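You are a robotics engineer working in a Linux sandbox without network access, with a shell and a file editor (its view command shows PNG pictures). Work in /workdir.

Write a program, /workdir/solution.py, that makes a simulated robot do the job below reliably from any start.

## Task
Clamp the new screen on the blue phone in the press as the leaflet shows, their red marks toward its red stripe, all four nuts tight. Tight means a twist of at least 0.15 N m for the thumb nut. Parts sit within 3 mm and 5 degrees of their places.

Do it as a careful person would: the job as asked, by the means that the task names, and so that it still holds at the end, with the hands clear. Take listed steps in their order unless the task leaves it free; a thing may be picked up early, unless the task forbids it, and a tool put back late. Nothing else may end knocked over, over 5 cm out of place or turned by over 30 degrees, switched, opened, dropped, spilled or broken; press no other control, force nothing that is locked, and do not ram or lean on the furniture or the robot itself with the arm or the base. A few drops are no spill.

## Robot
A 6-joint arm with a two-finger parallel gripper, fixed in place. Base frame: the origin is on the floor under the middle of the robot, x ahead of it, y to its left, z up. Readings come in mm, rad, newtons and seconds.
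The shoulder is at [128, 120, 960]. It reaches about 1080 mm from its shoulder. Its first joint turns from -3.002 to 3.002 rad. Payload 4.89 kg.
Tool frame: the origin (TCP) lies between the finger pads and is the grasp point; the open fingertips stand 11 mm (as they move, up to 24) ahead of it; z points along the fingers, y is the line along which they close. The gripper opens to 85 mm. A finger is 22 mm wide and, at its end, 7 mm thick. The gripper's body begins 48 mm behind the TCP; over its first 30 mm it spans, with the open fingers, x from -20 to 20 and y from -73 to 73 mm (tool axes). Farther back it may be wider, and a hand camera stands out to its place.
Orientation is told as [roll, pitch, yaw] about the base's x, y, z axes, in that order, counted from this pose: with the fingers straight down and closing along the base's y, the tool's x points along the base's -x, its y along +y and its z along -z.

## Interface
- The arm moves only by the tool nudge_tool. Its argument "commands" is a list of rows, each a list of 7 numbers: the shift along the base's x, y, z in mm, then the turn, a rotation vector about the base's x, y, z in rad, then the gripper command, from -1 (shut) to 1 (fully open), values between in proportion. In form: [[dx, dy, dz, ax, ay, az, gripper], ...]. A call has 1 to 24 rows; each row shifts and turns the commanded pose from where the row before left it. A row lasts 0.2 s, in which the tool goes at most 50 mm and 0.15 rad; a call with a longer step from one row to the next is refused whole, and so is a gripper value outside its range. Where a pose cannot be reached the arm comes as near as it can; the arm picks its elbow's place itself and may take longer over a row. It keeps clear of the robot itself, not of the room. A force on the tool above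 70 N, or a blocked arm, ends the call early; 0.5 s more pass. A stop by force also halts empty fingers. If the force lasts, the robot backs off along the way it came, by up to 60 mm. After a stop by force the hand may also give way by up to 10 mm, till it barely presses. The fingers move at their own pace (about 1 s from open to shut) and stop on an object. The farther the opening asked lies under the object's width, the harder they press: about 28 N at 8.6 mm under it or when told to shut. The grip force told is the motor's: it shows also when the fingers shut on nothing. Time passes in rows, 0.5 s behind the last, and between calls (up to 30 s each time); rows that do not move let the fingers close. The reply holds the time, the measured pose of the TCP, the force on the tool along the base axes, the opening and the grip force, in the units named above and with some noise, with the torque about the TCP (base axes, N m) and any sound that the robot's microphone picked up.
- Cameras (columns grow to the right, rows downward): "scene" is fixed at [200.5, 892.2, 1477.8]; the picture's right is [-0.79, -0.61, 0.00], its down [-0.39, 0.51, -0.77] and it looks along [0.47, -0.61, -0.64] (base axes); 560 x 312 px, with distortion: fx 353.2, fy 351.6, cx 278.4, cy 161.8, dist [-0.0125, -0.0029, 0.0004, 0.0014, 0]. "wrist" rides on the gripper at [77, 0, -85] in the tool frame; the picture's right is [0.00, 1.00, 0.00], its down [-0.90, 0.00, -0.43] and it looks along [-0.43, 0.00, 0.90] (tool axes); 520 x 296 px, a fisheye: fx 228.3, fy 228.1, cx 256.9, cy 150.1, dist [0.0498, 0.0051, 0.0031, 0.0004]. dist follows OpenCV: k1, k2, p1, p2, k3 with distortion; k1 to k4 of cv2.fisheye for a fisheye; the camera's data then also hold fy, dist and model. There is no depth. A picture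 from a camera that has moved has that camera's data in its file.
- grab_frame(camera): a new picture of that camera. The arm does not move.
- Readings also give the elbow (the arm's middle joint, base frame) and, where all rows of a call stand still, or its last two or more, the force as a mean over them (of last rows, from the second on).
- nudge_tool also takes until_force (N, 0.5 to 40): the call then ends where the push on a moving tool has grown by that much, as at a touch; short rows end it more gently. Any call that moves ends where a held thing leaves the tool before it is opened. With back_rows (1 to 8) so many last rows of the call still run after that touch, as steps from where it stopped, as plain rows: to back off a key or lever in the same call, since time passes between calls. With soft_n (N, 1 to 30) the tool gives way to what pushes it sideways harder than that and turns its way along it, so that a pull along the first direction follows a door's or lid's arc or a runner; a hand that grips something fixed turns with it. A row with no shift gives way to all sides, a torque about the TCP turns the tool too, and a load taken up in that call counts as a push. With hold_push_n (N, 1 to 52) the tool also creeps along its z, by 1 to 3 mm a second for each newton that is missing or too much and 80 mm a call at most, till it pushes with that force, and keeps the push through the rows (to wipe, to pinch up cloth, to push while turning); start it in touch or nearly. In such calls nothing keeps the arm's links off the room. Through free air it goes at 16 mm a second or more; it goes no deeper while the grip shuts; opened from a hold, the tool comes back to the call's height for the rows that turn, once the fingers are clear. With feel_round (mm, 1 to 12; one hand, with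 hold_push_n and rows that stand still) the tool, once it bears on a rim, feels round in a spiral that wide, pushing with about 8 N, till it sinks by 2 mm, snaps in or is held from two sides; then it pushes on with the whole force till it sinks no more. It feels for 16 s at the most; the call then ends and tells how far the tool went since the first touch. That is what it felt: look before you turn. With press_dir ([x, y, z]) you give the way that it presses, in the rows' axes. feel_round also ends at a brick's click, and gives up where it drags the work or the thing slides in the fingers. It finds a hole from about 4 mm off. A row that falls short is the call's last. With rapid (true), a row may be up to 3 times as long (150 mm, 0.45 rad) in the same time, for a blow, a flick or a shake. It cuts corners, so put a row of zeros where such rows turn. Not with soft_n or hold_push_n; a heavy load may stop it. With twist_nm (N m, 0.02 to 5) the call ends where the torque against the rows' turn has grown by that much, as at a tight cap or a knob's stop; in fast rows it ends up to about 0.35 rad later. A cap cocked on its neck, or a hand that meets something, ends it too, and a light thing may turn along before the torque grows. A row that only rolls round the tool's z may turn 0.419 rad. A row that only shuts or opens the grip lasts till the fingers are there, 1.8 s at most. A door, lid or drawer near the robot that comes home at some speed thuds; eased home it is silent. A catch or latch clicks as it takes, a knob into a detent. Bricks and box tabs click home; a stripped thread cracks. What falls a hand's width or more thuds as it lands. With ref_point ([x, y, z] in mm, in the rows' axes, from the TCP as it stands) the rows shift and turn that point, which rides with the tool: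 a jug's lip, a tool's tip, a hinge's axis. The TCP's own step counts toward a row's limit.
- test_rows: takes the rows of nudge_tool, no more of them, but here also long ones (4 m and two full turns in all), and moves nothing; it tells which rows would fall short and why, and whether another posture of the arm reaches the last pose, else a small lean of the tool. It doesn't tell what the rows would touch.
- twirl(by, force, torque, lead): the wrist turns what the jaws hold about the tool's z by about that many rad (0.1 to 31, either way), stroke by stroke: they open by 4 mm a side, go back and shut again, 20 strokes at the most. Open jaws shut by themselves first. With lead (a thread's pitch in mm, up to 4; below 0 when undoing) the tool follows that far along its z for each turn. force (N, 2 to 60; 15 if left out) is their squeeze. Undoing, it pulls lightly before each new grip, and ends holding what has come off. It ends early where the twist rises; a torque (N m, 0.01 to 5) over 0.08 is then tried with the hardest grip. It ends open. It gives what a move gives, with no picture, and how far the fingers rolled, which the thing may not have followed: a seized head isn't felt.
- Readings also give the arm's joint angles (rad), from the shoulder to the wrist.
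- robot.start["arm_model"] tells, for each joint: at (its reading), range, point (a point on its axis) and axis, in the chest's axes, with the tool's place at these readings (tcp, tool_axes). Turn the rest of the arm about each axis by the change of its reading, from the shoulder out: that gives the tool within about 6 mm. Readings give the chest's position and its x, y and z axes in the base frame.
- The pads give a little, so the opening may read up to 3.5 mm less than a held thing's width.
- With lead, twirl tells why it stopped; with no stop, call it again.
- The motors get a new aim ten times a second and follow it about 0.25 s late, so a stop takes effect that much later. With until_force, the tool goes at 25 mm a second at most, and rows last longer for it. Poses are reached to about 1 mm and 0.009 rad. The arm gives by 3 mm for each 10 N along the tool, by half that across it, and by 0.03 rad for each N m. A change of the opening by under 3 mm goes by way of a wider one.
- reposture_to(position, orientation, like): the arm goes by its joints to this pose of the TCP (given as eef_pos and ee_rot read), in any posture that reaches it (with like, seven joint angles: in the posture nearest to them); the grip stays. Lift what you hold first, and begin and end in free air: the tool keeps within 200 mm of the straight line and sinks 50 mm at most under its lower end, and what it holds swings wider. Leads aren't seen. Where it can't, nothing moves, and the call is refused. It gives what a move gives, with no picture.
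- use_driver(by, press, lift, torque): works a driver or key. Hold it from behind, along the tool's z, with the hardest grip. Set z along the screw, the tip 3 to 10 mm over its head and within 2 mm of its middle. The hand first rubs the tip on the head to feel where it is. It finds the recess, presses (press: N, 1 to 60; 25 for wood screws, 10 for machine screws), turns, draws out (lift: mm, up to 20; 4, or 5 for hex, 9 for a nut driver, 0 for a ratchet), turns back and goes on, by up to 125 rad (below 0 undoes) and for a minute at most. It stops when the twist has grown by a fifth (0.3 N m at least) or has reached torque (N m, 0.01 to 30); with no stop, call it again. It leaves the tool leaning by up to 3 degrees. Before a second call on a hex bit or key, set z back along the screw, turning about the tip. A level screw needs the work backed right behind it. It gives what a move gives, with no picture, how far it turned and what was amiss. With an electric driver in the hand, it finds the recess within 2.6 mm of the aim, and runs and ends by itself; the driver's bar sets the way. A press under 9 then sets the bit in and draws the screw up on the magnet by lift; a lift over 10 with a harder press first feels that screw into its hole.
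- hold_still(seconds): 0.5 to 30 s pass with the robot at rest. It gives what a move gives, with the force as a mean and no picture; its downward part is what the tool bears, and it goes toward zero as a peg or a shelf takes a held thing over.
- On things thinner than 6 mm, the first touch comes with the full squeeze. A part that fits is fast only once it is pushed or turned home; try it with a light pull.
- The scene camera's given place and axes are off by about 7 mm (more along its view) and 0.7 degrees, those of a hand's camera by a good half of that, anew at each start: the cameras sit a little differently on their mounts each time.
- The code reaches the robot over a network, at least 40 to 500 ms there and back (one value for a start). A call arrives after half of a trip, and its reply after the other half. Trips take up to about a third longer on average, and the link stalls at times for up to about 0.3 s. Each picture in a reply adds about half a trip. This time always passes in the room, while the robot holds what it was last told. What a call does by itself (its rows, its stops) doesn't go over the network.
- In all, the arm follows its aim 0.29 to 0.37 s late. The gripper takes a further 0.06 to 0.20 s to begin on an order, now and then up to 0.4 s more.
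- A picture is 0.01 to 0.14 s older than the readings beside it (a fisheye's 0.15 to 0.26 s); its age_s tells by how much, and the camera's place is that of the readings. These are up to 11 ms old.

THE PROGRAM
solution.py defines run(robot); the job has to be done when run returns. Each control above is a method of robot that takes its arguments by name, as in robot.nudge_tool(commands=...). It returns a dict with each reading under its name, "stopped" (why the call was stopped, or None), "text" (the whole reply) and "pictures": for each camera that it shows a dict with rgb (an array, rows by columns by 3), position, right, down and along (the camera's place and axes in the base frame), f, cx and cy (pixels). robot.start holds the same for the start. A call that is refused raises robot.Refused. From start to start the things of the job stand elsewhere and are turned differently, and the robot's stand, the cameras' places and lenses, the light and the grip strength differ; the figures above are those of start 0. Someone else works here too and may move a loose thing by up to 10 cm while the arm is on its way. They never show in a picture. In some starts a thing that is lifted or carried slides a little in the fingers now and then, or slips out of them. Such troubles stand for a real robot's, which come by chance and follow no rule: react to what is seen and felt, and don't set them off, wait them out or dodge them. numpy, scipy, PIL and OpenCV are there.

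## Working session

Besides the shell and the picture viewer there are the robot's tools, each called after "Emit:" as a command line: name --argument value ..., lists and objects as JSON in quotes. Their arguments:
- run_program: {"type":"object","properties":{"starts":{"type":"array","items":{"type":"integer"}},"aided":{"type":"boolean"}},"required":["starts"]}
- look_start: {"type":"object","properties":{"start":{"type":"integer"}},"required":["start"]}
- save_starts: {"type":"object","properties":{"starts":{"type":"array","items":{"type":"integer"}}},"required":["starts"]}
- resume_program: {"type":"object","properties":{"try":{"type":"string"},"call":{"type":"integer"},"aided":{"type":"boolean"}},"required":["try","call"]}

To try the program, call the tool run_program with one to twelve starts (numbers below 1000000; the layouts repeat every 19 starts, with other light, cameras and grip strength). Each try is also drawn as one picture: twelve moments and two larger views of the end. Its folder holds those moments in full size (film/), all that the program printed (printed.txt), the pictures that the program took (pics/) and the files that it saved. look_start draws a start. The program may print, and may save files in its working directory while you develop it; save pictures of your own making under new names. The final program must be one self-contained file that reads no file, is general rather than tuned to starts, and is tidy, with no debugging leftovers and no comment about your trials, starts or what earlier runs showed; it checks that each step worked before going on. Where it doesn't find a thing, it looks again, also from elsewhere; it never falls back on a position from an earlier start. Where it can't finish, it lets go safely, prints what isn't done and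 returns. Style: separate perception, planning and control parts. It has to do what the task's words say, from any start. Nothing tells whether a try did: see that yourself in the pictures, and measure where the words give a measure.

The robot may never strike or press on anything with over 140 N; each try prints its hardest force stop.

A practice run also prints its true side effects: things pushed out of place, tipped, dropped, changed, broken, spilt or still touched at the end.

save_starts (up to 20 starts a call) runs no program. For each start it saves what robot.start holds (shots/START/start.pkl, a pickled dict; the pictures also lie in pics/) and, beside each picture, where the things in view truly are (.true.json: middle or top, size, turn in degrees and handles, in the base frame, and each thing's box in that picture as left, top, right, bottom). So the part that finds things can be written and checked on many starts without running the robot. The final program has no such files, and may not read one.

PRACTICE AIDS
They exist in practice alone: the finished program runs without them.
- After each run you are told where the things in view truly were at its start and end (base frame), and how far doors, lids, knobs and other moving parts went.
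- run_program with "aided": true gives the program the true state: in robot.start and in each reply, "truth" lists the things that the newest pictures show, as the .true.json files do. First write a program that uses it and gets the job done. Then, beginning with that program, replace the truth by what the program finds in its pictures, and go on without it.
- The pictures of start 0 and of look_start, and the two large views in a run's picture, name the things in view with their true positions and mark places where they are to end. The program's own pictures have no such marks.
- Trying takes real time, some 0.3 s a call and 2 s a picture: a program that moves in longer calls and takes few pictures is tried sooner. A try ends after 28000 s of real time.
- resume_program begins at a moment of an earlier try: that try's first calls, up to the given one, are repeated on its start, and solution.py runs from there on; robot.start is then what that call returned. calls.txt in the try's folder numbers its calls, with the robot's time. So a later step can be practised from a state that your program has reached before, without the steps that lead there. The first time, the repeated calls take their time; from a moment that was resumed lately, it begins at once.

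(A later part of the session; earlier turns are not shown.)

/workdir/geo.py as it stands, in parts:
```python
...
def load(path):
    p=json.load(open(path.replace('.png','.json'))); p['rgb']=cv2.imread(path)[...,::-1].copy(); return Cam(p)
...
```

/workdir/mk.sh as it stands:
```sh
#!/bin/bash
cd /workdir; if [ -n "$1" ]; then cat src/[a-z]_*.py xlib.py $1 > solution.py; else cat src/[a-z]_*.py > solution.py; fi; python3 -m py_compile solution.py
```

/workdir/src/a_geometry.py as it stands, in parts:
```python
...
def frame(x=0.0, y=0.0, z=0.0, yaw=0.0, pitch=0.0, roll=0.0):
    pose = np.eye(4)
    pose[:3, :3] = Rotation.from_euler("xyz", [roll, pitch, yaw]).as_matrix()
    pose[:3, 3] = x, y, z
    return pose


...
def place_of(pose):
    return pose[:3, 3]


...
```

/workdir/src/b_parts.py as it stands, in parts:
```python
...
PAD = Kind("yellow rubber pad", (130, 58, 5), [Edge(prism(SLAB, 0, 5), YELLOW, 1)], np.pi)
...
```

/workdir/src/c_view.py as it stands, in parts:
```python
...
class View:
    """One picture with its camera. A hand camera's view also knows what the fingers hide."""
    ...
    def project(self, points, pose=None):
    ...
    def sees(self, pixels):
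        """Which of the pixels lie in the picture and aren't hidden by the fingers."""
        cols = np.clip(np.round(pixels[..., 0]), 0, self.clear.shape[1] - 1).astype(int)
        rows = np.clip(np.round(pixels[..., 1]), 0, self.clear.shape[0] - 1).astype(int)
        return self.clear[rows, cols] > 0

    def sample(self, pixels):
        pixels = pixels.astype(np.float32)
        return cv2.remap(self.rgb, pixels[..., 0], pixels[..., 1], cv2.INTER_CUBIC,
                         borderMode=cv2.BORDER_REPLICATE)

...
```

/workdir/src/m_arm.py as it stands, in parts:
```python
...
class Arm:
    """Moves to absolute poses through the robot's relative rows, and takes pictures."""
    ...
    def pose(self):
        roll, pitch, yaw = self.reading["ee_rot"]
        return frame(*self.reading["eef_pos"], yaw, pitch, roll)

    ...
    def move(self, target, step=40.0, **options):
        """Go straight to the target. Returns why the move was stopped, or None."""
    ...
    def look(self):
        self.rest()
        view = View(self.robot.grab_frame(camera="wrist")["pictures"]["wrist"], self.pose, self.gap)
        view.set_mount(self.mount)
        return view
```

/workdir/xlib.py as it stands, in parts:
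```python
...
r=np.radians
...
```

```bash
cd /workdir; cat cal1.py; sed -n 1,28p x2.py | cut -c1-220; python3 -c "
import json,glob,numpy as np
np.set_printoptions(suppress=True,linewidth=200)
for s in range(19):
    T=[]
    for f in glob.glob(f'shots/{s}/pics/*.true.json'):
        for t in json.load(open(f))['things']:
            if not any(u['name']==t['name'] and u['centre']==t['centre'] for u in T): T.append(t)
    pad=[t for t in T if 'pad' in t['name']][0]
    print(s,pad['centre'][:2],int(pad['yaw']),len(T),' '.join('%s(%d,%d%s)'%(t['name'].split()[-1][:3],*(np.array(t['centre'])-pad['centre'])[:2],',%d'%t['yaw'] if 'bar' in t['name'] else '') for t in T if t['name'].split()[-1] in('bar','stop','nut','press','base')))
print({t['name'] for t in T})
"
```

```text
from cal0 import *
np.set_printoptions(suppress=True,linewidth=150)
fs=sorted(glob.glob('runs/005_start0/pics/*wrist.png'))[1:]
cs=[load(f) for f in fs[:19]]+[load(f) for f in sorted(glob.glob('runs/004_start0/pics/*wrist.png'))[16:23]]
x0=np.r_[np.load('x0.npy'),np.zeros(5)]; x0[16]=0
def adj2(c,x):
    d=adj(c,x); d.K=c.K.copy(); d.D=c.D.copy(); d.K[0,0]*=1+x[18]; d.K[1,1]*=1+x[18]+x[22]; d.K[0,2]+=x[19]; d.K[1,2]+=x[20]; d.D[0]+=x[21]; return d
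def model(x,c,w): return ring(c,x[6+2*w],x[7+2*w],x[14]-4+x[16],x[14],x[15])
for free in ([],[16],[16,18],[16,18,19,20],[16,18,19,20,21,22]):
  x=x0.copy()
  idx=list(range(16))+[17]+free
  for it,reach in enumerate((2,2,2)):
    obs=[]
    for i,c0 in enumerate(cs):
        c=adj2(c0,x); ch=c.rgb[...,0].astype(np.float32)
        for w in range(4):
            P,N=model(x,c,w)
            uv=c.proj(P)
            if fingers(uv).any(): continue
            m,n,g=measure(c,ch,P,N,reach); obs.append((i,w,m,n,g>20))
    def res(y,split=False):
        x[idx]=y
        out=[]
        for i,w,m,n,ok in obs:
            c=adj2(cs[i],x); P,N=model(x,c,w); out.append((((c.proj(P)-m)*n).sum(1)+x[17])*ok)
        return out if split else np.concatenate(out)
    r=least_squares(res,x[idx],loss='soft_l1',f_scale=.3,x_scale='jac'); x[idx]=r.x
  E=np.array([np.linalg.lstsq(n[ok],e[ok])[0] for (i,w,m,n,ok),e in zip(obs,res(r.x,True))])
  print(np.round(x[:3],2),np.round(np.degrees(x[3:6]),3),np.round(x[6:],3),r.fun.std(),E.std(0))
for (i,w,m,n,ok),e in zip(obs,E): print((i,w),np.round(e,2),end=' ')
def fk(model,q):
    T=np.eye(4); out=[]
    for a,p,ax,qi in zip(model['at'],model['point'],model['axis'],q):
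        out.append((transform(T,p),T[:3,:3]@ax))
        T=T@frame(*p)@twist(np.r_[0,0,0,np.array(ax)*(qi-a)])@frame(*-np.array(p))
    return out,transform(T,model['tcp'])
def run(robot):
    a=Arm(robot); rng=np.random.default_rng(0); M=robot.start['arm_model']
    a.move(frame(650,250,950))
    for n in range(12):
        h=frame(*(np.array([720,380,830])+rng.uniform(-1,1,3)*[80,50,8]),rng.choice([0,1.57]))
        a.move(raised(h,50)); a.move(raised(h,8)); a.move(h,4)
        E=[place_of(a.pose)-place_of(h)]
        for k in range(4):
            e=place_of(h)-place_of(a.pose)
            if n%2==0:
                a.move(frame(*e)@a.aim)
            else:
                axes,tcp=fk(M,a.reading['joint angles'])
                J=np.array([np.r_[np.cross(ax,tcp-p),ax] for p,ax in axes[4:6]]).T
                d=J@np.linalg.solve(J[:2],e[:2]); t=a.aim.copy(); t[:3,3]+=d[:3]; t[:3,:3]=Rotation.from_rotvec(d[3:]).as_matrix()@t[:3,:3]
                a.move(t)
            E.append(place_of(a.pose)-place_of(h))
        a.rest(); E.append(place_of(a.pose)-place_of(h))
        for k in range(4):
            a.move(raised(a.aim,-1.5)); E.append(place_of(a.pose)-place_of(h)+[0,0,1.5*k+1.5])
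        print('AB'[n%2],*[' '.join('%4.1f'%x for x in e)+' |' for e in E],a.reading['ee_rot'][:2])
        a.aim=a.aim if n%4<2 else a.aim
0 [784.0, 538.0] -91 16 bar(0,-321,-97) bar(47,-293,-93) sto(-213,-78) sto(94,-391) sto(-124,-317) sto(-184,-397) nut(-181,-256) nut(-189,-163)
1 [838.0, 488.0] -89 16 bar(45,-394,1) bar(44,-303,-91) sto(-234,-171) sto(-154,-263) sto(-17,-345) sto(-157,-314) nut(-141,-213) nut(-217,-95)
2 [828.0, 497.0] -85 16 bar(13,-325,-88) bar(57,-318,-88) sto(-197,-293) sto(-193,-114) sto(-173,-398) sto(117,-407) nut(-209,-216) nut(-139,-222)
3 [770.0, 498.0] -92 16 bar(2,-332,-86) bar(62,-296,-88) sto(-205,-147) sto(-162,-337) sto(-202,-231) sto(-210,-410) nut(-129,-410) nut(-129,-280)
4 [830.0, 396.0] -91 16 bar(33,-278,-117) bar(94,-398,-25) sto(-114,-381) sto(-188,-142) sto(-182,-364) sto(-197,-258) nut(-129,-253) nut(-120,-309)
5 [733.0, 564.0] -90 16 bar(4,-280,-84) bar(49,-279,-91) sto(140,-372) sto(-217,-370) sto(-189,-86) sto(-199,-252) nut(-125,-242) nut(-181,-175)
6 [839.0, 544.0] -90 16 bar(-1,-340,-91) bar(43,-309,-91) sto(-215,-251) sto(-227,-345) sto(-215,-189) sto(-145,-388) nut(-246,-81) nut(36,-219)
7 [728.0, 434.0] -84 16 bar(-2,-346,-86) bar(54,-299,-91) sto(87,-396) sto(-3,-223) sto(-194,-368) sto(-152,-319) nut(-102,-257) nut(-145,-363)
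8 [889.0, 444.0] -90 16 bar(-2,-308,-96) bar(43,-288,-88) sto(-160,-225) sto(-208,-414) sto(-209,-214) sto(-177,-339) nut(42,-86) nut(-208,-116)
9 [812.0, 524.0] -97 16 bar(22,-267,-86) bar(70,-280,-89) sto(-119,-266) sto(-215,-326) sto(42,-383) sto(-179,-272) nut(-133,-404) nut(-135,-205)
10 [765.0, 449.0] -91 16 bar(14,-366,-81) bar(68,-321,-83) sto(-119,-270) sto(-186,-358) sto(-113,-400) sto(11,-223) nut(-183,-120) nut(-124,-347)
11 [812.0, 457.0] -89 16 bar(15,-378,-98) bar(68,-332,-94) sto(-166,-200) sto(-125,-373) sto(-136,-318) sto(-192,-352) nut(17,-265) nut(-186,-110)
12 [779.0, 440.0] -88 16 bar(-2,-312,-90) bar(97,-400,173) sto(-152,-276) sto(-219,-139) sto(-190,-210) sto(-219,-303) nut(-125,-359) nut(54,-99)
13 [816.0, 438.0] -86 16 bar(12,-286,-87) bar(68,-287,-88) sto(-120,-241) sto(-103,-324) sto(-167,-167) sto(-163,-341) nut(-204,-241) nut(128,-381)
14 [866.0, 436.0] -96 16 bar(18,-280,-90) bar(68,-255,-92) sto(-129,-215) sto(-175,-284) sto(64,-142) sto(-201,-143) nut(59,-422) nut(-198,-199)
15 [708.0, 553.0] -92 16 bar(30,-322,-94) bar(74,-318,-91) sto(-188,-306) sto(-94,-245) sto(135,-411) sto(-189,-191) nut(59,-439) nut(-155,-369)
16 [829.0, 491.0] -90 16 bar(-1,-300,-85) bar(49,-248,-96) sto(-135,-415) sto(-114,-264) sto(-161,-366) sto(-187,-430) nut(-235,-426) nut(-216,-322)
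17 [813.0, 405.0] -88 16 bar(17,-336,-85) bar(62,-320,-90) sto(-161,-212) sto(-192,-95) sto(164,-414) sto(-159,-262) nut(-109,-234) nut(-149,-319)
18 [865.0, 478.0] -93 16 bar(30,-271,-91) bar(67,-293,-91) sto(-176,-326) sto(91,-394) sto(-196,-100) sto(-217,-274) nut(-177,-150) nut(-196,-400)
{'thumb nut', 'corner stop', 'blue phone', 'pressure plate', 'new screen', 'clamp bar', 'nylon washer', 'yellow rubber pad'}
```

```bash
cd /workdir; cat > src/d_search.py <<'EOF'


# ======================================================================================
# Perception: searching for the things
# ======================================================================================


def level_grid(low, high, z, cell):
    """Points of a level rectangle, indexed by x and y."""
    xs, ys = np.meshgrid(np.arange(low[0], high[0], cell), np.arange(low[1], high[1], cell), indexing="ij")
    return np.dstack([xs, ys, np.full_like(xs, z)])


def top_view(view, grid):
    """The picture as if it were painted on the grid, and which cells it covers."""
    pixels = view.project(grid)
    ahead = (grid - place_of(view.pose)) @ view.pose[:3, 2] > 0
    return view.sample(pixels), view.sees(pixels) & ahead


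def is_yellow(rgb):
    red, green, blue = np.moveaxis(rgb, -1, 0)
    return (green - blue > 0.35 * green + 10) & (green > 0.68 * red) & (red > 0.85 * green)


def is_teal(rgb):
    red, green, blue = np.moveaxis(rgb, -1, 0)
    return (green - red > 0.2 * green + 5) & (blue - red > 0.2 * blue + 5)


def spot_pad(view, z):
    """Where the yellow pad on its teal mat would be if it lay at this height, or None."""
    cell = 4.0
    grid = level_grid((100, -1100), (1300, 1100), z, cell)
    rgb, seen = top_view(view, grid)
    count, labels = cv2.connectedComponents((is_yellow(rgb) & seen).astype(np.uint8))
    teal, best, best_score = is_teal(rgb) & seen, None, 0.1
    for label in range(1, count):
        blob = labels == label
        size = blob.sum() * cell ** 2 / (PAD.size[0] * PAD.size[1])
        if 0.3 < size < 3:
            around = (cv2.dilate(blob.astype(np.uint8), np.ones((11, 11), np.uint8)) > 0) & ~blob
            score = teal[around].mean() * min(size, 1 / size)
            if score > best_score:
                best, best_score = grid[blob].mean(0), score
    return best


def crossing(eyes, points):
    """Where the sight lines from the eyes through the points come closest."""
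    across = [np.eye(3) - np.outer(line, line) / (line @ line) for line in np.subtract(points, eyes)]
    return np.linalg.solve(sum(across), sum(matrix @ eye for matrix, eye in zip(across, eyes)))
EOF
cat > t1.py <<'EOF'
from dev import *
import pickle
for s in range(19):
    d=pickle.load(open(f'shots/{s}/start.pkl','rb'))
    t=[t for t in json.load(open(f'shots/{s}/pics/000_scene.true.json'))['things'] if 'pad' in t['name']][0]
    v=View(d['pictures']['scene'])
    print(s,*[None if (p:=spot_pad(v,z)) is None else (p-t['centre']).round() for z in (757,650,850)])
EOF
python3 t1.py
```

```text
0 [24. -9.  3.] [ 117.  -63. -104.] [-53.  38.  96.]
1 [-4. 21.  3.] [  66.  -44. -104.] [-64.  78.  96.]
2 [ 1. 12.  3.] [  63.  -24. -104.] [-53.  45.  96.]
3 [ 4. 13.  3.] [  63.  161. -104.] [ -46. -115.   96.]
4 [-5. -9.  3.] [  73.  148. -104.] [ -74. -145.   96.]
5 [1. 7. 3.] [  71.  -42. -104.] [-58.  49.  96.]
6 [5. 4. 3.] [ 118.  -72. -104.] [-93.  68.  96.]
7 [1. 5. 3.] [  99.  122. -104.] [-85. -97.  96.]
8 [2. 2. 3.] [ 111.  -84. -104.] [-93.  76.  96.]
9 [-3.  0.  3.] [  69.  -75. -104.] [-66.  66.  96.]
10 [-9.  6.  3.] [  59.  106. -104.] [-69. -81.  96.]
11 [  5. -15.   3.] [  76.  -53. -104.] [-58.  19.  96.]
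12 [ 4. -8.  3.] [ 103.  -75. -104.] [-83.  51.  96.]
13 [12. -2.  3.] [  52.   78. -104.] [-21. -70.  96.]
14 [-7. -0.  3.] [  41.   86. -104.] [-49. -75.  96.]
15 [-10.  11.   3.] [  37.  -66. -104.] [-53.  78.  96.]
16 [2. 8. 3.] [ 107.  157. -104.] [ -91. -121.   96.]
17 [5. 8. 3.] [  56.  135. -104.] [ -39. -101.   96.]
18 [ 6. -3.  3.] [  57.  -75. -104.] [-41.  59.  96.]
```

```bash
cd /workdir; cat > x4.py <<'EOF'
def run(robot):
    a=Arm(robot)
    sv=View(robot.start['pictures']['scene'])
    p=spot_pad(sv,755)
    a.move(frame(p[0]-220,p[1]-30,max(a.pose[2,3],1000)))
    v=a.look(); q=spot_pad(v,755)
    p=crossing([place_of(sv.pose),place_of(v.pose)],[p,q]); print(p.round())
    for dy in (60,-90,-240,-390):
        a.move(frame(p[0]-170,p[1]+dy,945)); a.look()
    c=np.array([p[0]-66,p[1]-133-50,752])
    for yaw,pitch,roll in ((-90,0,0),(-90,-25,0),(0,0,25),(0,0,0),(0,0,-25),(90,-25,0),(90,0,0),(160,0,0)):
        h=frame(*c,0,r(pitch),r(roll))@frame(yaw=r(yaw))@frame(25,0,120)
        a.move(h); a.look()
EOF
./mk.sh x4.py
```

```text
(no output)
```

Emit:
run_program --starts '[19,20,21,22,23,24,25,26,27,28]'

```text
start 19: the program ran to its end; ended at 51 s after 39 calls; force stops 0; side effects: none; picture: runs/009_start19/film.png
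truly, at the start (base frame, mm): blue phone middle [630.0, 542.0, 756.0], turned -91.0 degrees; new screen middle [633.0, 634.0, 753.0], turned -91.0 degrees; yellow rubber pad middle [784.0, 538.0, 754.0], turned -91.0 degrees; pressure plate middle [786.0, 630.0, 756.0], turned -91.0 degrees; clamp bar middle [784.0, 217.0, 744.0], turned -97.0 degrees; clamp bar middle [831.0, 245.0, 744.0], turned -93.0 degrees; corner stop middle [571.0, 460.0, 749.0], turned 6.0 degrees; nylon washer middle [723.0, 296.0, 754.0], turned -90.0 degrees; corner stop middle [878.0, 147.0, 749.0], turned 0.0 degrees; nylon washer middle [723.0, 250.0, 754.0], turned -90.0 degrees; corner stop middle [660.0, 221.0, 749.0], turned 105.0 degrees; nylon washer middle [723.0, 204.0, 754.0], turned -90.0 degrees; corner stop middle [600.0, 141.0, 749.0], turned -10.0 degrees; nylon washer middle [723.0, 158.0, 754.0], turned -90.0 degrees; thumb nut middle [603.0, 282.0, 748.0], turned -27.0 degrees; thumb nut middle [595.0, 375.0, 748.0], turned -81.0 degrees
truly, at the end (base frame, mm): blue phone middle [630.0, 542.0, 756.0], turned -91.0 degrees; new screen middle [633.0, 634.0, 753.0], turned -91.0 degrees; yellow rubber pad middle [784.0, 538.0, 754.0], turned -91.0 degrees; pressure plate middle [786.0, 630.0, 756.0], turned -91.0 degrees; clamp bar middle [784.0, 217.0, 744.0], turned -97.0 degrees; clamp bar middle [831.0, 245.0, 744.0], turned -93.0 degrees; corner stop middle [571.0, 460.0, 749.0], turned 6.0 degrees; nylon washer middle [723.0, 296.0, 754.0], turned -90.0 degrees; corner stop middle [878.0, 147.0, 749.0], turned 0.0 degrees; nylon washer middle [723.0, 250.0, 754.0], turned -90.0 degrees; corner stop middle [660.0, 221.0, 749.0], turned 105.0 degrees;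 nylon washer middle [723.0, 204.0, 754.0], turned -90.0 degrees; corner stop middle [600.0, 141.0, 749.0], turned -10.0 degrees; nylon washer middle [723.0, 158.0, 754.0], turned -90.0 degrees; thumb nut middle [603.0, 282.0, 748.0], turned -27.0 degrees; thumb nut middle [595.0, 375.0, 748.0], turned -81.0 degrees
[801. 542. 743.]

start 20: the program ran to its end; ended at 51 s after 39 calls; force stops 0; side effects: none; picture: runs/009_start20/film.png
truly, at the start (base frame, mm): blue phone middle [684.0, 487.0, 756.0], turned -89.0 degrees; new screen middle [683.0, 579.0, 753.0], turned -89.0 degrees; yellow rubber pad middle [838.0, 488.0, 754.0], turned -89.0 degrees; pressure plate middle [837.0, 580.0, 756.0], turned -89.0 degrees; clamp bar middle [883.0, 94.0, 744.0], turned 1.0 degrees; clamp bar middle [882.0, 185.0, 744.0], turned -91.0 degrees; corner stop middle [604.0, 317.0, 749.0], turned -123.0 degrees; nylon washer middle [764.0, 248.0, 754.0], turned -90.0 degrees; corner stop middle [684.0, 225.0, 749.0], turned 152.0 degrees; nylon washer middle [764.0, 202.0, 754.0], turned -90.0 degrees; corner stop middle [821.0, 143.0, 749.0], turned 3.0 degrees; nylon washer middle [765.0, 156.0, 754.0], turned -90.0 degrees; corner stop middle [681.0, 174.0, 749.0], turned 122.0 degrees; nylon washer middle [765.0, 110.0, 754.0], turned -90.0 degrees; thumb nut middle [697.0, 275.0, 748.0], turned -109.0 degrees; thumb nut middle [621.0, 393.0, 748.0], turned -141.0 degrees
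truly, at the end (base frame, mm): blue phone middle [684.0, 487.0, 756.0], turned -89.0 degrees; new screen middle [683.0, 579.0, 753.0], turned -89.0 degrees; yellow rubber pad middle [838.0, 488.0, 754.0], turned -89.0 degrees; pressure plate middle [837.0, 580.0, 756.0], turned -89.0 degrees; clamp bar middle [883.0, 94.0, 744.0], turned 1.0 degrees; clamp bar middle [882.0, 185.0, 744.0], turned -91.0 degrees; corner stop middle [604.0, 317.0, 749.0], turned -123.0 degrees; nylon washer middle [764.0, 248.0, 754.0], turned -90.0 degrees; corner stop middle [684.0, 225.0, 749.0], turned 152.0 degrees; nylon washer middle [764.0, 202.0, 754.0], turned -90.0 degrees; corner stop middle [821.0, 143.0, 749.0], turned 3.0 degrees; nylon washer middle [765.0, 156.0, 754.0], turned -90.0 degrees; corner stop middle [681.0, 174.0, 749.0], turned 122.0 degrees; nylon washer middle [765.0, 110.0, 754.0], turned -90.0 degrees; thumb nut middle [697.0, 275.0, 748.0], turned -109.0 degrees; thumb nut middle [621.0, 393.0, 748.0], turned -141.0 degrees
[830. 481. 770.]

start 21: the program ran to its end; ended at 66 s after 39 calls; force stops 0; side effects: none; picture: runs/009_start21/film.png
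truly, at the start (base frame, mm): blue phone middle [674.0, 482.0, 756.0], turned -85.0 degrees; new screen middle [666.0, 574.0, 753.0], turned -85.0 degrees; yellow rubber pad middle [828.0, 497.0, 754.0], turned -85.0 degrees; pressure plate middle [819.0, 588.0, 756.0], turned -85.0 degrees; clamp bar middle [841.0, 172.0, 744.0], turned -88.0 degrees; clamp bar middle [885.0, 179.0, 744.0], turned -88.0 degrees; corner stop middle [631.0, 204.0, 749.0], turned 60.0 degrees; nylon washer middle [772.0, 235.0, 754.0], turned -90.0 degrees; corner stop middle [635.0, 383.0, 749.0], turned -174.0 degrees; nylon washer middle [772.0, 189.0, 754.0], turned -90.0 degrees; corner stop middle [655.0, 99.0, 749.0], turned -138.0 degrees; nylon washer middle [772.0, 143.0, 754.0], turned -90.0 degrees; corner stop middle [945.0, 90.0, 749.0], turned 21.0 degrees; nylon washer middle [772.0, 97.0, 754.0], turned -90.0 degrees; thumb nut middle [619.0, 281.0, 748.0], turned 73.0 degrees; thumb nut middle [689.0, 275.0, 748.0], turned -109.0 degrees
truly, at the end (base frame, mm): blue phone middle [674.0, 482.0, 756.0], turned -85.0 degrees; new screen middle [666.0, 574.0, 753.0], turned -85.0 degrees; yellow rubber pad middle [828.0, 497.0, 754.0], turned -85.0 degrees; pressure plate middle [819.0, 588.0, 756.0], turned -85.0 degrees; clamp bar middle [841.0, 172.0, 744.0], turned -88.0 degrees; clamp bar middle [885.0, 179.0, 744.0], turned -88.0 degrees; corner stop middle [631.0, 204.0, 749.0], turned 60.0 degrees; nylon washer middle [772.0, 235.0, 754.0], turned -90.0 degrees; corner stop middle [635.0, 383.0, 749.0], turned -174.0 degrees; nylon washer middle [772.0, 189.0, 754.0], turned -90.0 degrees; corner stop middle [655.0, 99.0, 749.0], turned -138.0 degrees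; nylon washer middle [772.0, 143.0, 754.0], turned -90.0 degrees; corner stop middle [945.0, 90.0, 749.0], turned 21.0 degrees; nylon washer middle [772.0, 97.0, 754.0], turned -90.0 degrees; thumb nut middle [619.0, 281.0, 748.0], turned 73.0 degrees; thumb nut middle [689.0, 275.0, 748.0], turned -109.0 degrees
[829. 498. 759.]

start 22: the program ran to its end; ended at 52 s after 39 calls; force stops 0; side effects: none; picture: runs/009_start22/film.png
truly, at the start (base frame, mm): blue phone middle [616.0, 503.0, 756.0], turned -92.0 degrees; new screen middle [619.0, 595.0, 753.0], turned -92.0 degrees; yellow rubber pad middle [770.0, 498.0, 754.0], turned -92.0 degrees; pressure plate middle [773.0, 590.0, 756.0], turned -92.0 degrees; clamp bar middle [772.0, 166.0, 744.0], turned -86.0 degrees; clamp bar middle [832.0, 202.0, 744.0], turned -88.0 degrees; corner stop middle [565.0, 351.0, 749.0], turned 162.0 degrees; nylon washer middle [723.0, 246.0, 754.0], turned -90.0 degrees; corner stop middle [608.0, 161.0, 749.0], turned -43.0 degrees; nylon washer middle [723.0, 200.0, 754.0], turned -90.0 degrees; corner stop middle [568.0, 267.0, 749.0], turned -106.0 degrees; nylon washer middle [723.0, 154.0, 754.0], turned -90.0 degrees; corner stop middle [560.0, 88.0, 749.0], turned 80.0 degrees; nylon washer middle [723.0, 108.0, 754.0], turned -90.0 degrees; thumb nut middle [641.0, 88.0, 748.0], turned -102.0 degrees; thumb nut middle [641.0, 218.0, 748.0], turned -127.0 degrees
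truly, at the end (base frame, mm): blue phone middle [616.0, 503.0, 756.0], turned -92.0 degrees; new screen middle [619.0, 595.0, 753.0], turned -92.0 degrees; yellow rubber pad middle [770.0, 498.0, 754.0], turned -92.0 degrees; pressure plate middle [773.0, 590.0, 756.0], turned -92.0 degrees; clamp bar middle [772.0, 166.0, 744.0], turned -86.0 degrees; clamp bar middle [832.0, 202.0, 744.0], turned -88.0 degrees; corner stop middle [565.0, 351.0, 749.0], turned 162.0 degrees; nylon washer middle [723.0, 246.0, 754.0], turned -90.0 degrees; corner stop middle [608.0, 161.0, 749.0], turned -43.0 degrees; nylon washer middle [723.0, 200.0, 754.0], turned -90.0 degrees; corner stop middle [568.0, 267.0, 749.0], turned -106.0 degrees; nylon washer middle [723.0, 154.0, 754.0], turned -90.0 degrees; corner stop middle [560.0, 88.0, 749.0], turned 80.0 degrees; nylon washer middle [723.0, 108.0, 754.0], turned -90.0 degrees; thumb nut middle [641.0, 88.0, 748.0], turned -102.0 degrees; thumb nut middle [641.0, 218.0, 748.0], turned -127.0 degrees
[787. 498. 737.]

start 23: the program ran to its end; ended at 50 s after 39 calls; force stops 0; side effects: none; picture: runs/009_start23/film.png
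truly, at the start (base frame, mm): blue phone middle [676.0, 399.0, 756.0], turned -91.0 degrees; new screen middle [678.0, 491.0, 753.0], turned -91.0 degrees; yellow rubber pad middle [830.0, 396.0, 754.0], turned -91.0 degrees; pressure plate middle [831.0, 488.0, 756.0], turned -91.0 degrees; clamp bar middle [863.0, 118.0, 744.0], turned -117.0 degrees; clamp bar middle [924.0, -2.0, 744.0], turned -25.0 degrees; corner stop middle [716.0, 15.0, 749.0], turned -15.0 degrees; nylon washer middle [783.0, 161.0, 754.0], turned -96.0 degrees; corner stop middle [642.0, 254.0, 749.0], turned -137.0 degrees; nylon washer middle [778.0, 115.0, 754.0], turned -96.0 degrees; corner stop middle [648.0, 32.0, 749.0], turned -96.0 degrees; nylon washer middle [773.0, 70.0, 754.0], turned -96.0 degrees; corner stop middle [633.0, 138.0, 749.0], turned -155.0 degrees; nylon washer middle [768.0, 24.0, 754.0], turned -96.0 degrees; thumb nut middle [701.0, 143.0, 748.0], turned 164.0 degrees; thumb nut middle [710.0, 87.0, 748.0], turned -3.0 degrees
truly, at the end (base frame, mm): blue phone middle [676.0, 399.0, 756.0], turned -91.0 degrees; new screen middle [678.0, 491.0, 753.0], turned -91.0 degrees; yellow rubber pad middle [830.0, 396.0, 754.0], turned -91.0 degrees; pressure plate middle [831.0, 488.0, 756.0], turned -91.0 degrees; clamp bar middle [863.0, 118.0, 744.0], turned -117.0 degrees; clamp bar middle [924.0, -2.0, 744.0], turned -25.0 degrees; corner stop middle [716.0, 15.0, 749.0], turned -15.0 degrees; nylon washer middle [783.0, 161.0, 754.0], turned -96.0 degrees; corner stop middle [642.0, 254.0, 749.0], turned -137.0 degrees; nylon washer middle [778.0, 115.0, 754.0], turned -96.0 degrees; corner stop middle [648.0, 32.0, 749.0], turned -96.0 degrees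; nylon washer middle [773.0, 70.0, 754.0], turned -96.0 degrees; corner stop middle [633.0, 138.0, 749.0], turned -155.0 degrees; nylon washer middle [768.0, 24.0, 754.0], turned -96.0 degrees; thumb nut middle [701.0, 143.0, 748.0], turned 164.0 degrees; thumb nut middle [710.0, 87.0, 748.0], turned -3.0 degrees
[806. 391. 799.]

start 24: the program ran to its end; ended at 57 s after 39 calls; force stops 0; side effects: none; picture: runs/009_start24/film.png
truly, at the start (base frame, mm): blue phone middle [579.0, 562.0, 756.0], turned -90.0 degrees; new screen middle [579.0, 654.0, 753.0], turned -90.0 degrees; yellow rubber pad middle [733.0, 564.0, 754.0], turned -90.0 degrees; pressure plate middle [733.0, 656.0, 756.0], turned -90.0 degrees; clamp bar middle [737.0, 284.0, 744.0], turned -84.0 degrees; clamp bar middle [782.0, 285.0, 744.0], turned -91.0 degrees; corner stop middle [873.0, 192.0, 749.0], turned 2.0 degrees; nylon washer middle [678.0, 327.0, 754.0], turned -93.0 degrees; corner stop middle [516.0, 194.0, 749.0], turned 172.0 degrees; nylon washer middle [676.0, 281.0, 754.0], turned -93.0 degrees; corner stop middle [544.0, 478.0, 749.0], turned -163.0 degrees; nylon washer middle [673.0, 235.0, 754.0], turned -93.0 degrees; corner stop middle [534.0, 312.0, 749.0], turned -15.0 degrees; nylon washer middle [671.0, 189.0, 754.0], turned -93.0 degrees; thumb nut middle [608.0, 322.0, 748.0], turned -109.0 degrees; thumb nut middle [552.0, 389.0, 748.0], turned 175.0 degrees
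truly, at the end (base frame, mm): blue phone middle [579.0, 562.0, 756.0], turned -90.0 degrees; new screen middle [579.0, 654.0, 753.0], turned -90.0 degrees; yellow rubber pad middle [733.0, 564.0, 754.0], turned -90.0 degrees; pressure plate middle [733.0, 656.0, 756.0], turned -90.0 degrees; clamp bar middle [737.0, 284.0, 744.0], turned -84.0 degrees; clamp bar middle [782.0, 285.0, 744.0], turned -91.0 degrees; corner stop middle [873.0, 192.0, 749.0], turned 2.0 degrees; nylon washer middle [678.0, 327.0, 754.0], turned -93.0 degrees; corner stop middle [516.0, 194.0, 749.0], turned 172.0 degrees; nylon washer middle [676.0, 281.0, 754.0], turned -93.0 degrees; corner stop middle [544.0, 478.0, 749.0], turned -163.0 degrees; nylon washer middle [673.0, 235.0, 754.0], turned -93.0 degrees; corner stop middle [534.0, 312.0, 749.0], turned -15.0 degrees; nylon washer middle [671.0, 189.0, 754.0], turned -93.0 degrees; thumb nut middle [608.0, 322.0, 748.0], turned -109.0 degrees; thumb nut middle [552.0, 389.0, 748.0], turned 175.0 degrees
[756. 563. 726.]

start 25: the program ran to its end; ended at 55 s after 39 calls; force stops 0; side effects: none; picture: runs/009_start25/film.png
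truly, at the start (base frame, mm): blue phone middle [685.0, 544.0, 756.0], turned -90.0 degrees; new screen middle [685.0, 636.0, 753.0], turned -90.0 degrees; yellow rubber pad middle [839.0, 544.0, 754.0], turned -90.0 degrees; pressure plate middle [839.0, 636.0, 756.0], turned -90.0 degrees; clamp bar middle [838.0, 204.0, 744.0], turned -91.0 degrees; clamp bar middle [882.0, 235.0, 744.0], turned -91.0 degrees; corner stop middle [624.0, 293.0, 749.0], turned 92.0 degrees; nylon washer middle [762.0, 292.0, 754.0], turned -87.0 degrees; corner stop middle [612.0, 199.0, 749.0], turned -84.0 degrees; nylon washer middle [765.0, 246.0, 754.0], turned -87.0 degrees; corner stop middle [624.0, 355.0, 749.0], turned 0.0 degrees; nylon washer middle [767.0, 200.0, 754.0], turned -87.0 degrees; corner stop middle [694.0, 156.0, 749.0], turned -176.0 degrees; nylon washer middle [770.0, 154.0, 754.0], turned -87.0 degrees; thumb nut middle [593.0, 463.0, 748.0], turned -170.0 degrees; thumb nut middle [875.0, 325.0, 748.0], turned -127.0 degrees
truly, at the end (base frame, mm): blue phone middle [685.0, 544.0, 756.0], turned -90.0 degrees; new screen middle [685.0, 636.0, 753.0], turned -90.0 degrees; yellow rubber pad middle [839.0, 544.0, 754.0], turned -90.0 degrees; pressure plate middle [839.0, 636.0, 756.0], turned -90.0 degrees; clamp bar middle [838.0, 204.0, 744.0], turned -91.0 degrees; clamp bar middle [882.0, 235.0, 744.0], turned -91.0 degrees; corner stop middle [624.0, 293.0, 749.0], turned 92.0 degrees; nylon washer middle [762.0, 292.0, 754.0], turned -87.0 degrees; corner stop middle [612.0, 199.0, 749.0], turned -84.0 degrees; nylon washer middle [765.0, 246.0, 754.0], turned -87.0 degrees; corner stop middle [624.0, 355.0, 749.0], turned 0.0 degrees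; nylon washer middle [767.0, 200.0, 754.0], turned -87.0 degrees; corner stop middle [694.0, 156.0, 749.0], turned -176.0 degrees; nylon washer middle [770.0, 154.0, 754.0], turned -87.0 degrees; thumb nut middle [593.0, 463.0, 748.0], turned -170.0 degrees; thumb nut middle [875.0, 325.0, 748.0], turned -127.0 degrees
[843. 544. 752.]

start 26: the program ran to its end; ended at 65 s after 39 calls; force stops 0; side effects: none; picture: runs/009_start26/film.png
truly, at the start (base frame, mm): blue phone middle [574.0, 419.0, 756.0], turned -84.0 degrees; new screen middle [565.0, 511.0, 753.0], turned -84.0 degrees; yellow rubber pad middle [728.0, 434.0, 754.0], turned -84.0 degrees; pressure plate middle [719.0, 526.0, 756.0], turned -84.0 degrees; clamp bar middle [726.0, 88.0, 744.0], turned -86.0 degrees; clamp bar middle [782.0, 135.0, 744.0], turned -91.0 degrees; corner stop middle [815.0, 38.0, 749.0], turned 133.0 degrees; nylon washer middle [673.0, 196.0, 754.0], turned -90.0 degrees; corner stop middle [725.0, 211.0, 749.0], turned -34.0 degrees; nylon washer middle [673.0, 150.0, 754.0], turned -90.0 degrees; corner stop middle [534.0, 66.0, 749.0], turned 20.0 degrees; nylon washer middle [673.0, 104.0, 754.0], turned -90.0 degrees; corner stop middle [576.0, 115.0, 749.0], turned -87.0 degrees; nylon washer middle [673.0, 58.0, 754.0], turned -90.0 degrees; thumb nut middle [626.0, 177.0, 748.0], turned -91.0 degrees; thumb nut middle [583.0, 71.0, 748.0], turned 86.0 degrees
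truly, at the end (base frame, mm): blue phone middle [574.0, 419.0, 756.0], turned -84.0 degrees; new screen middle [565.0, 511.0, 753.0], turned -84.0 degrees; yellow rubber pad middle [728.0, 434.0, 754.0], turned -84.0 degrees; pressure plate middle [719.0, 526.0, 756.0], turned -84.0 degrees; clamp bar middle [726.0, 88.0, 744.0], turned -86.0 degrees; clamp bar middle [782.0, 135.0, 744.0], turned -91.0 degrees; corner stop middle [815.0, 38.0, 749.0], turned 133.0 degrees; nylon washer middle [673.0, 196.0, 754.0], turned -90.0 degrees; corner stop middle [725.0, 211.0, 749.0], turned -34.0 degrees; nylon washer middle [673.0, 150.0, 754.0], turned -90.0 degrees; corner stop middle [534.0, 66.0, 749.0], turned 20.0 degrees; nylon washer middle [673.0, 104.0, 754.0], turned -90.0 degrees; corner stop middle [576.0, 115.0, 749.0], turned -87.0 degrees; nylon washer middle [673.0, 58.0, 754.0], turned -90.0 degrees; thumb nut middle [626.0, 177.0, 748.0], turned -91.0 degrees; thumb nut middle [583.0, 71.0, 748.0], turned 86.0 degrees
[711. 431. 771.]

start 27: the program ran to its end; ended at 59 s after 39 calls; force stops 0; side effects: none; picture: runs/009_start27/film.png
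truly, at the start (base frame, mm): blue phone middle [735.0, 444.0, 756.0], turned -90.0 degrees; new screen middle [735.0, 536.0, 753.0], turned -90.0 degrees; yellow rubber pad middle [889.0, 444.0, 754.0], turned -90.0 degrees; pressure plate middle [889.0, 536.0, 756.0], turned -90.0 degrees; clamp bar middle [887.0, 136.0, 744.0], turned -96.0 degrees; clamp bar middle [932.0, 156.0, 744.0], turned -88.0 degrees; corner stop middle [729.0, 219.0, 749.0], turned 98.0 degrees; nylon washer middle [827.0, 216.0, 754.0], turned -100.0 degrees; corner stop middle [681.0, 30.0, 749.0], turned -164.0 degrees; nylon washer middle [818.0, 171.0, 754.0], turned -100.0 degrees; corner stop middle [680.0, 230.0, 749.0], turned 63.0 degrees; nylon washer middle [810.0, 126.0, 754.0], turned -100.0 degrees; corner stop middle [712.0, 105.0, 749.0], turned -47.0 degrees; nylon washer middle [802.0, 80.0, 754.0], turned -100.0 degrees; thumb nut middle [931.0, 358.0, 748.0], turned -165.0 degrees; thumb nut middle [681.0, 328.0, 748.0], turned -59.0 degrees
truly, at the end (base frame, mm): blue phone middle [735.0, 444.0, 756.0], turned -90.0 degrees; new screen middle [735.0, 536.0, 753.0], turned -90.0 degrees; yellow rubber pad middle [889.0, 444.0, 754.0], turned -90.0 degrees; pressure plate middle [889.0, 536.0, 756.0], turned -90.0 degrees; clamp bar middle [887.0, 136.0, 744.0], turned -96.0 degrees; clamp bar middle [932.0, 156.0, 744.0], turned -88.0 degrees; corner stop middle [729.0, 219.0, 749.0], turned 98.0 degrees; nylon washer middle [827.0, 216.0, 754.0], turned -100.0 degrees; corner stop middle [681.0, 30.0, 749.0], turned -164.0 degrees; nylon washer middle [818.0, 171.0, 754.0], turned -100.0 degrees; corner stop middle [680.0, 230.0, 749.0], turned 63.0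 degrees; nylon washer middle [810.0, 126.0, 754.0], turned -100.0 degrees; corner stop middle [712.0, 105.0, 749.0], turned -47.0 degrees; nylon washer middle [802.0, 80.0, 754.0], turned -100.0 degrees; thumb nut middle [931.0, 358.0, 748.0], turned -165.0 degrees; thumb nut middle [681.0, 328.0, 748.0], turned -59.0 degrees
[897. 446. 749.]

start 28: the program ran to its end; ended at 51 s after 39 calls; force stops 0; side effects: none; picture: runs/009_start28/film.png
truly, at the start (base frame, mm): blue phone middle [659.0, 542.0, 756.0], turned -97.0 degrees; new screen middle [670.0, 634.0, 753.0], turned -97.0 degrees; yellow rubber pad middle [812.0, 524.0, 754.0], turned -97.0 degrees; pressure plate middle [823.0, 615.0, 756.0], turned -97.0 degrees; clamp bar middle [834.0, 257.0, 744.0], turned -86.0 degrees; clamp bar middle [882.0, 244.0, 744.0], turned -89.0 degrees; corner stop middle [693.0, 258.0, 749.0], turned 5.0 degrees; nylon washer middle [759.0, 272.0, 754.0], turned -83.0 degrees; corner stop middle [597.0, 198.0, 749.0], turned -69.0 degrees; nylon washer middle [765.0, 226.0, 754.0], turned -83.0 degrees; corner stop middle [854.0, 141.0, 749.0], turned 165.0 degrees; nylon washer middle [770.0, 181.0, 754.0], turned -83.0 degrees; corner stop middle [633.0, 252.0, 749.0], turned -149.0 degrees; nylon washer middle [775.0, 135.0, 754.0], turned -83.0 degrees; thumb nut middle [679.0, 120.0, 748.0], turned -116.0 degrees; thumb nut middle [677.0, 319.0, 748.0], turned 63.0 degrees
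truly, at the end (base frame, mm): blue phone middle [659.0, 542.0, 756.0], turned -97.0 degrees; new screen middle [670.0, 634.0, 753.0], turned -97.0 degrees; yellow rubber pad middle [812.0, 524.0, 754.0], turned -97.0 degrees; pressure plate middle [823.0, 615.0, 756.0], turned -97.0 degrees; clamp bar middle [834.0, 257.0, 744.0], turned -86.0 degrees; clamp bar middle [882.0, 244.0, 744.0], turned -89.0 degrees; corner stop middle [693.0, 258.0, 749.0], turned 5.0 degrees; nylon washer middle [759.0, 272.0, 754.0], turned -83.0 degrees; corner stop middle [597.0, 198.0, 749.0], turned -69.0 degrees; nylon washer middle [765.0, 226.0, 754.0], turned -83.0 degrees; corner stop middle [854.0, 141.0, 749.0], turned 165.0 degrees; nylon washer middle [770.0, 181.0, 754.0], turned -83.0 degrees; corner stop middle [633.0, 252.0, 749.0], turned -149.0 degrees; nylon washer middle [775.0, 135.0, 754.0], turned -83.0 degrees; thumb nut middle [679.0, 120.0, 748.0], turned -116.0 degrees; thumb nut middle [677.0, 319.0, 748.0], turned 63.0 degrees
[814. 524. 745.]
```

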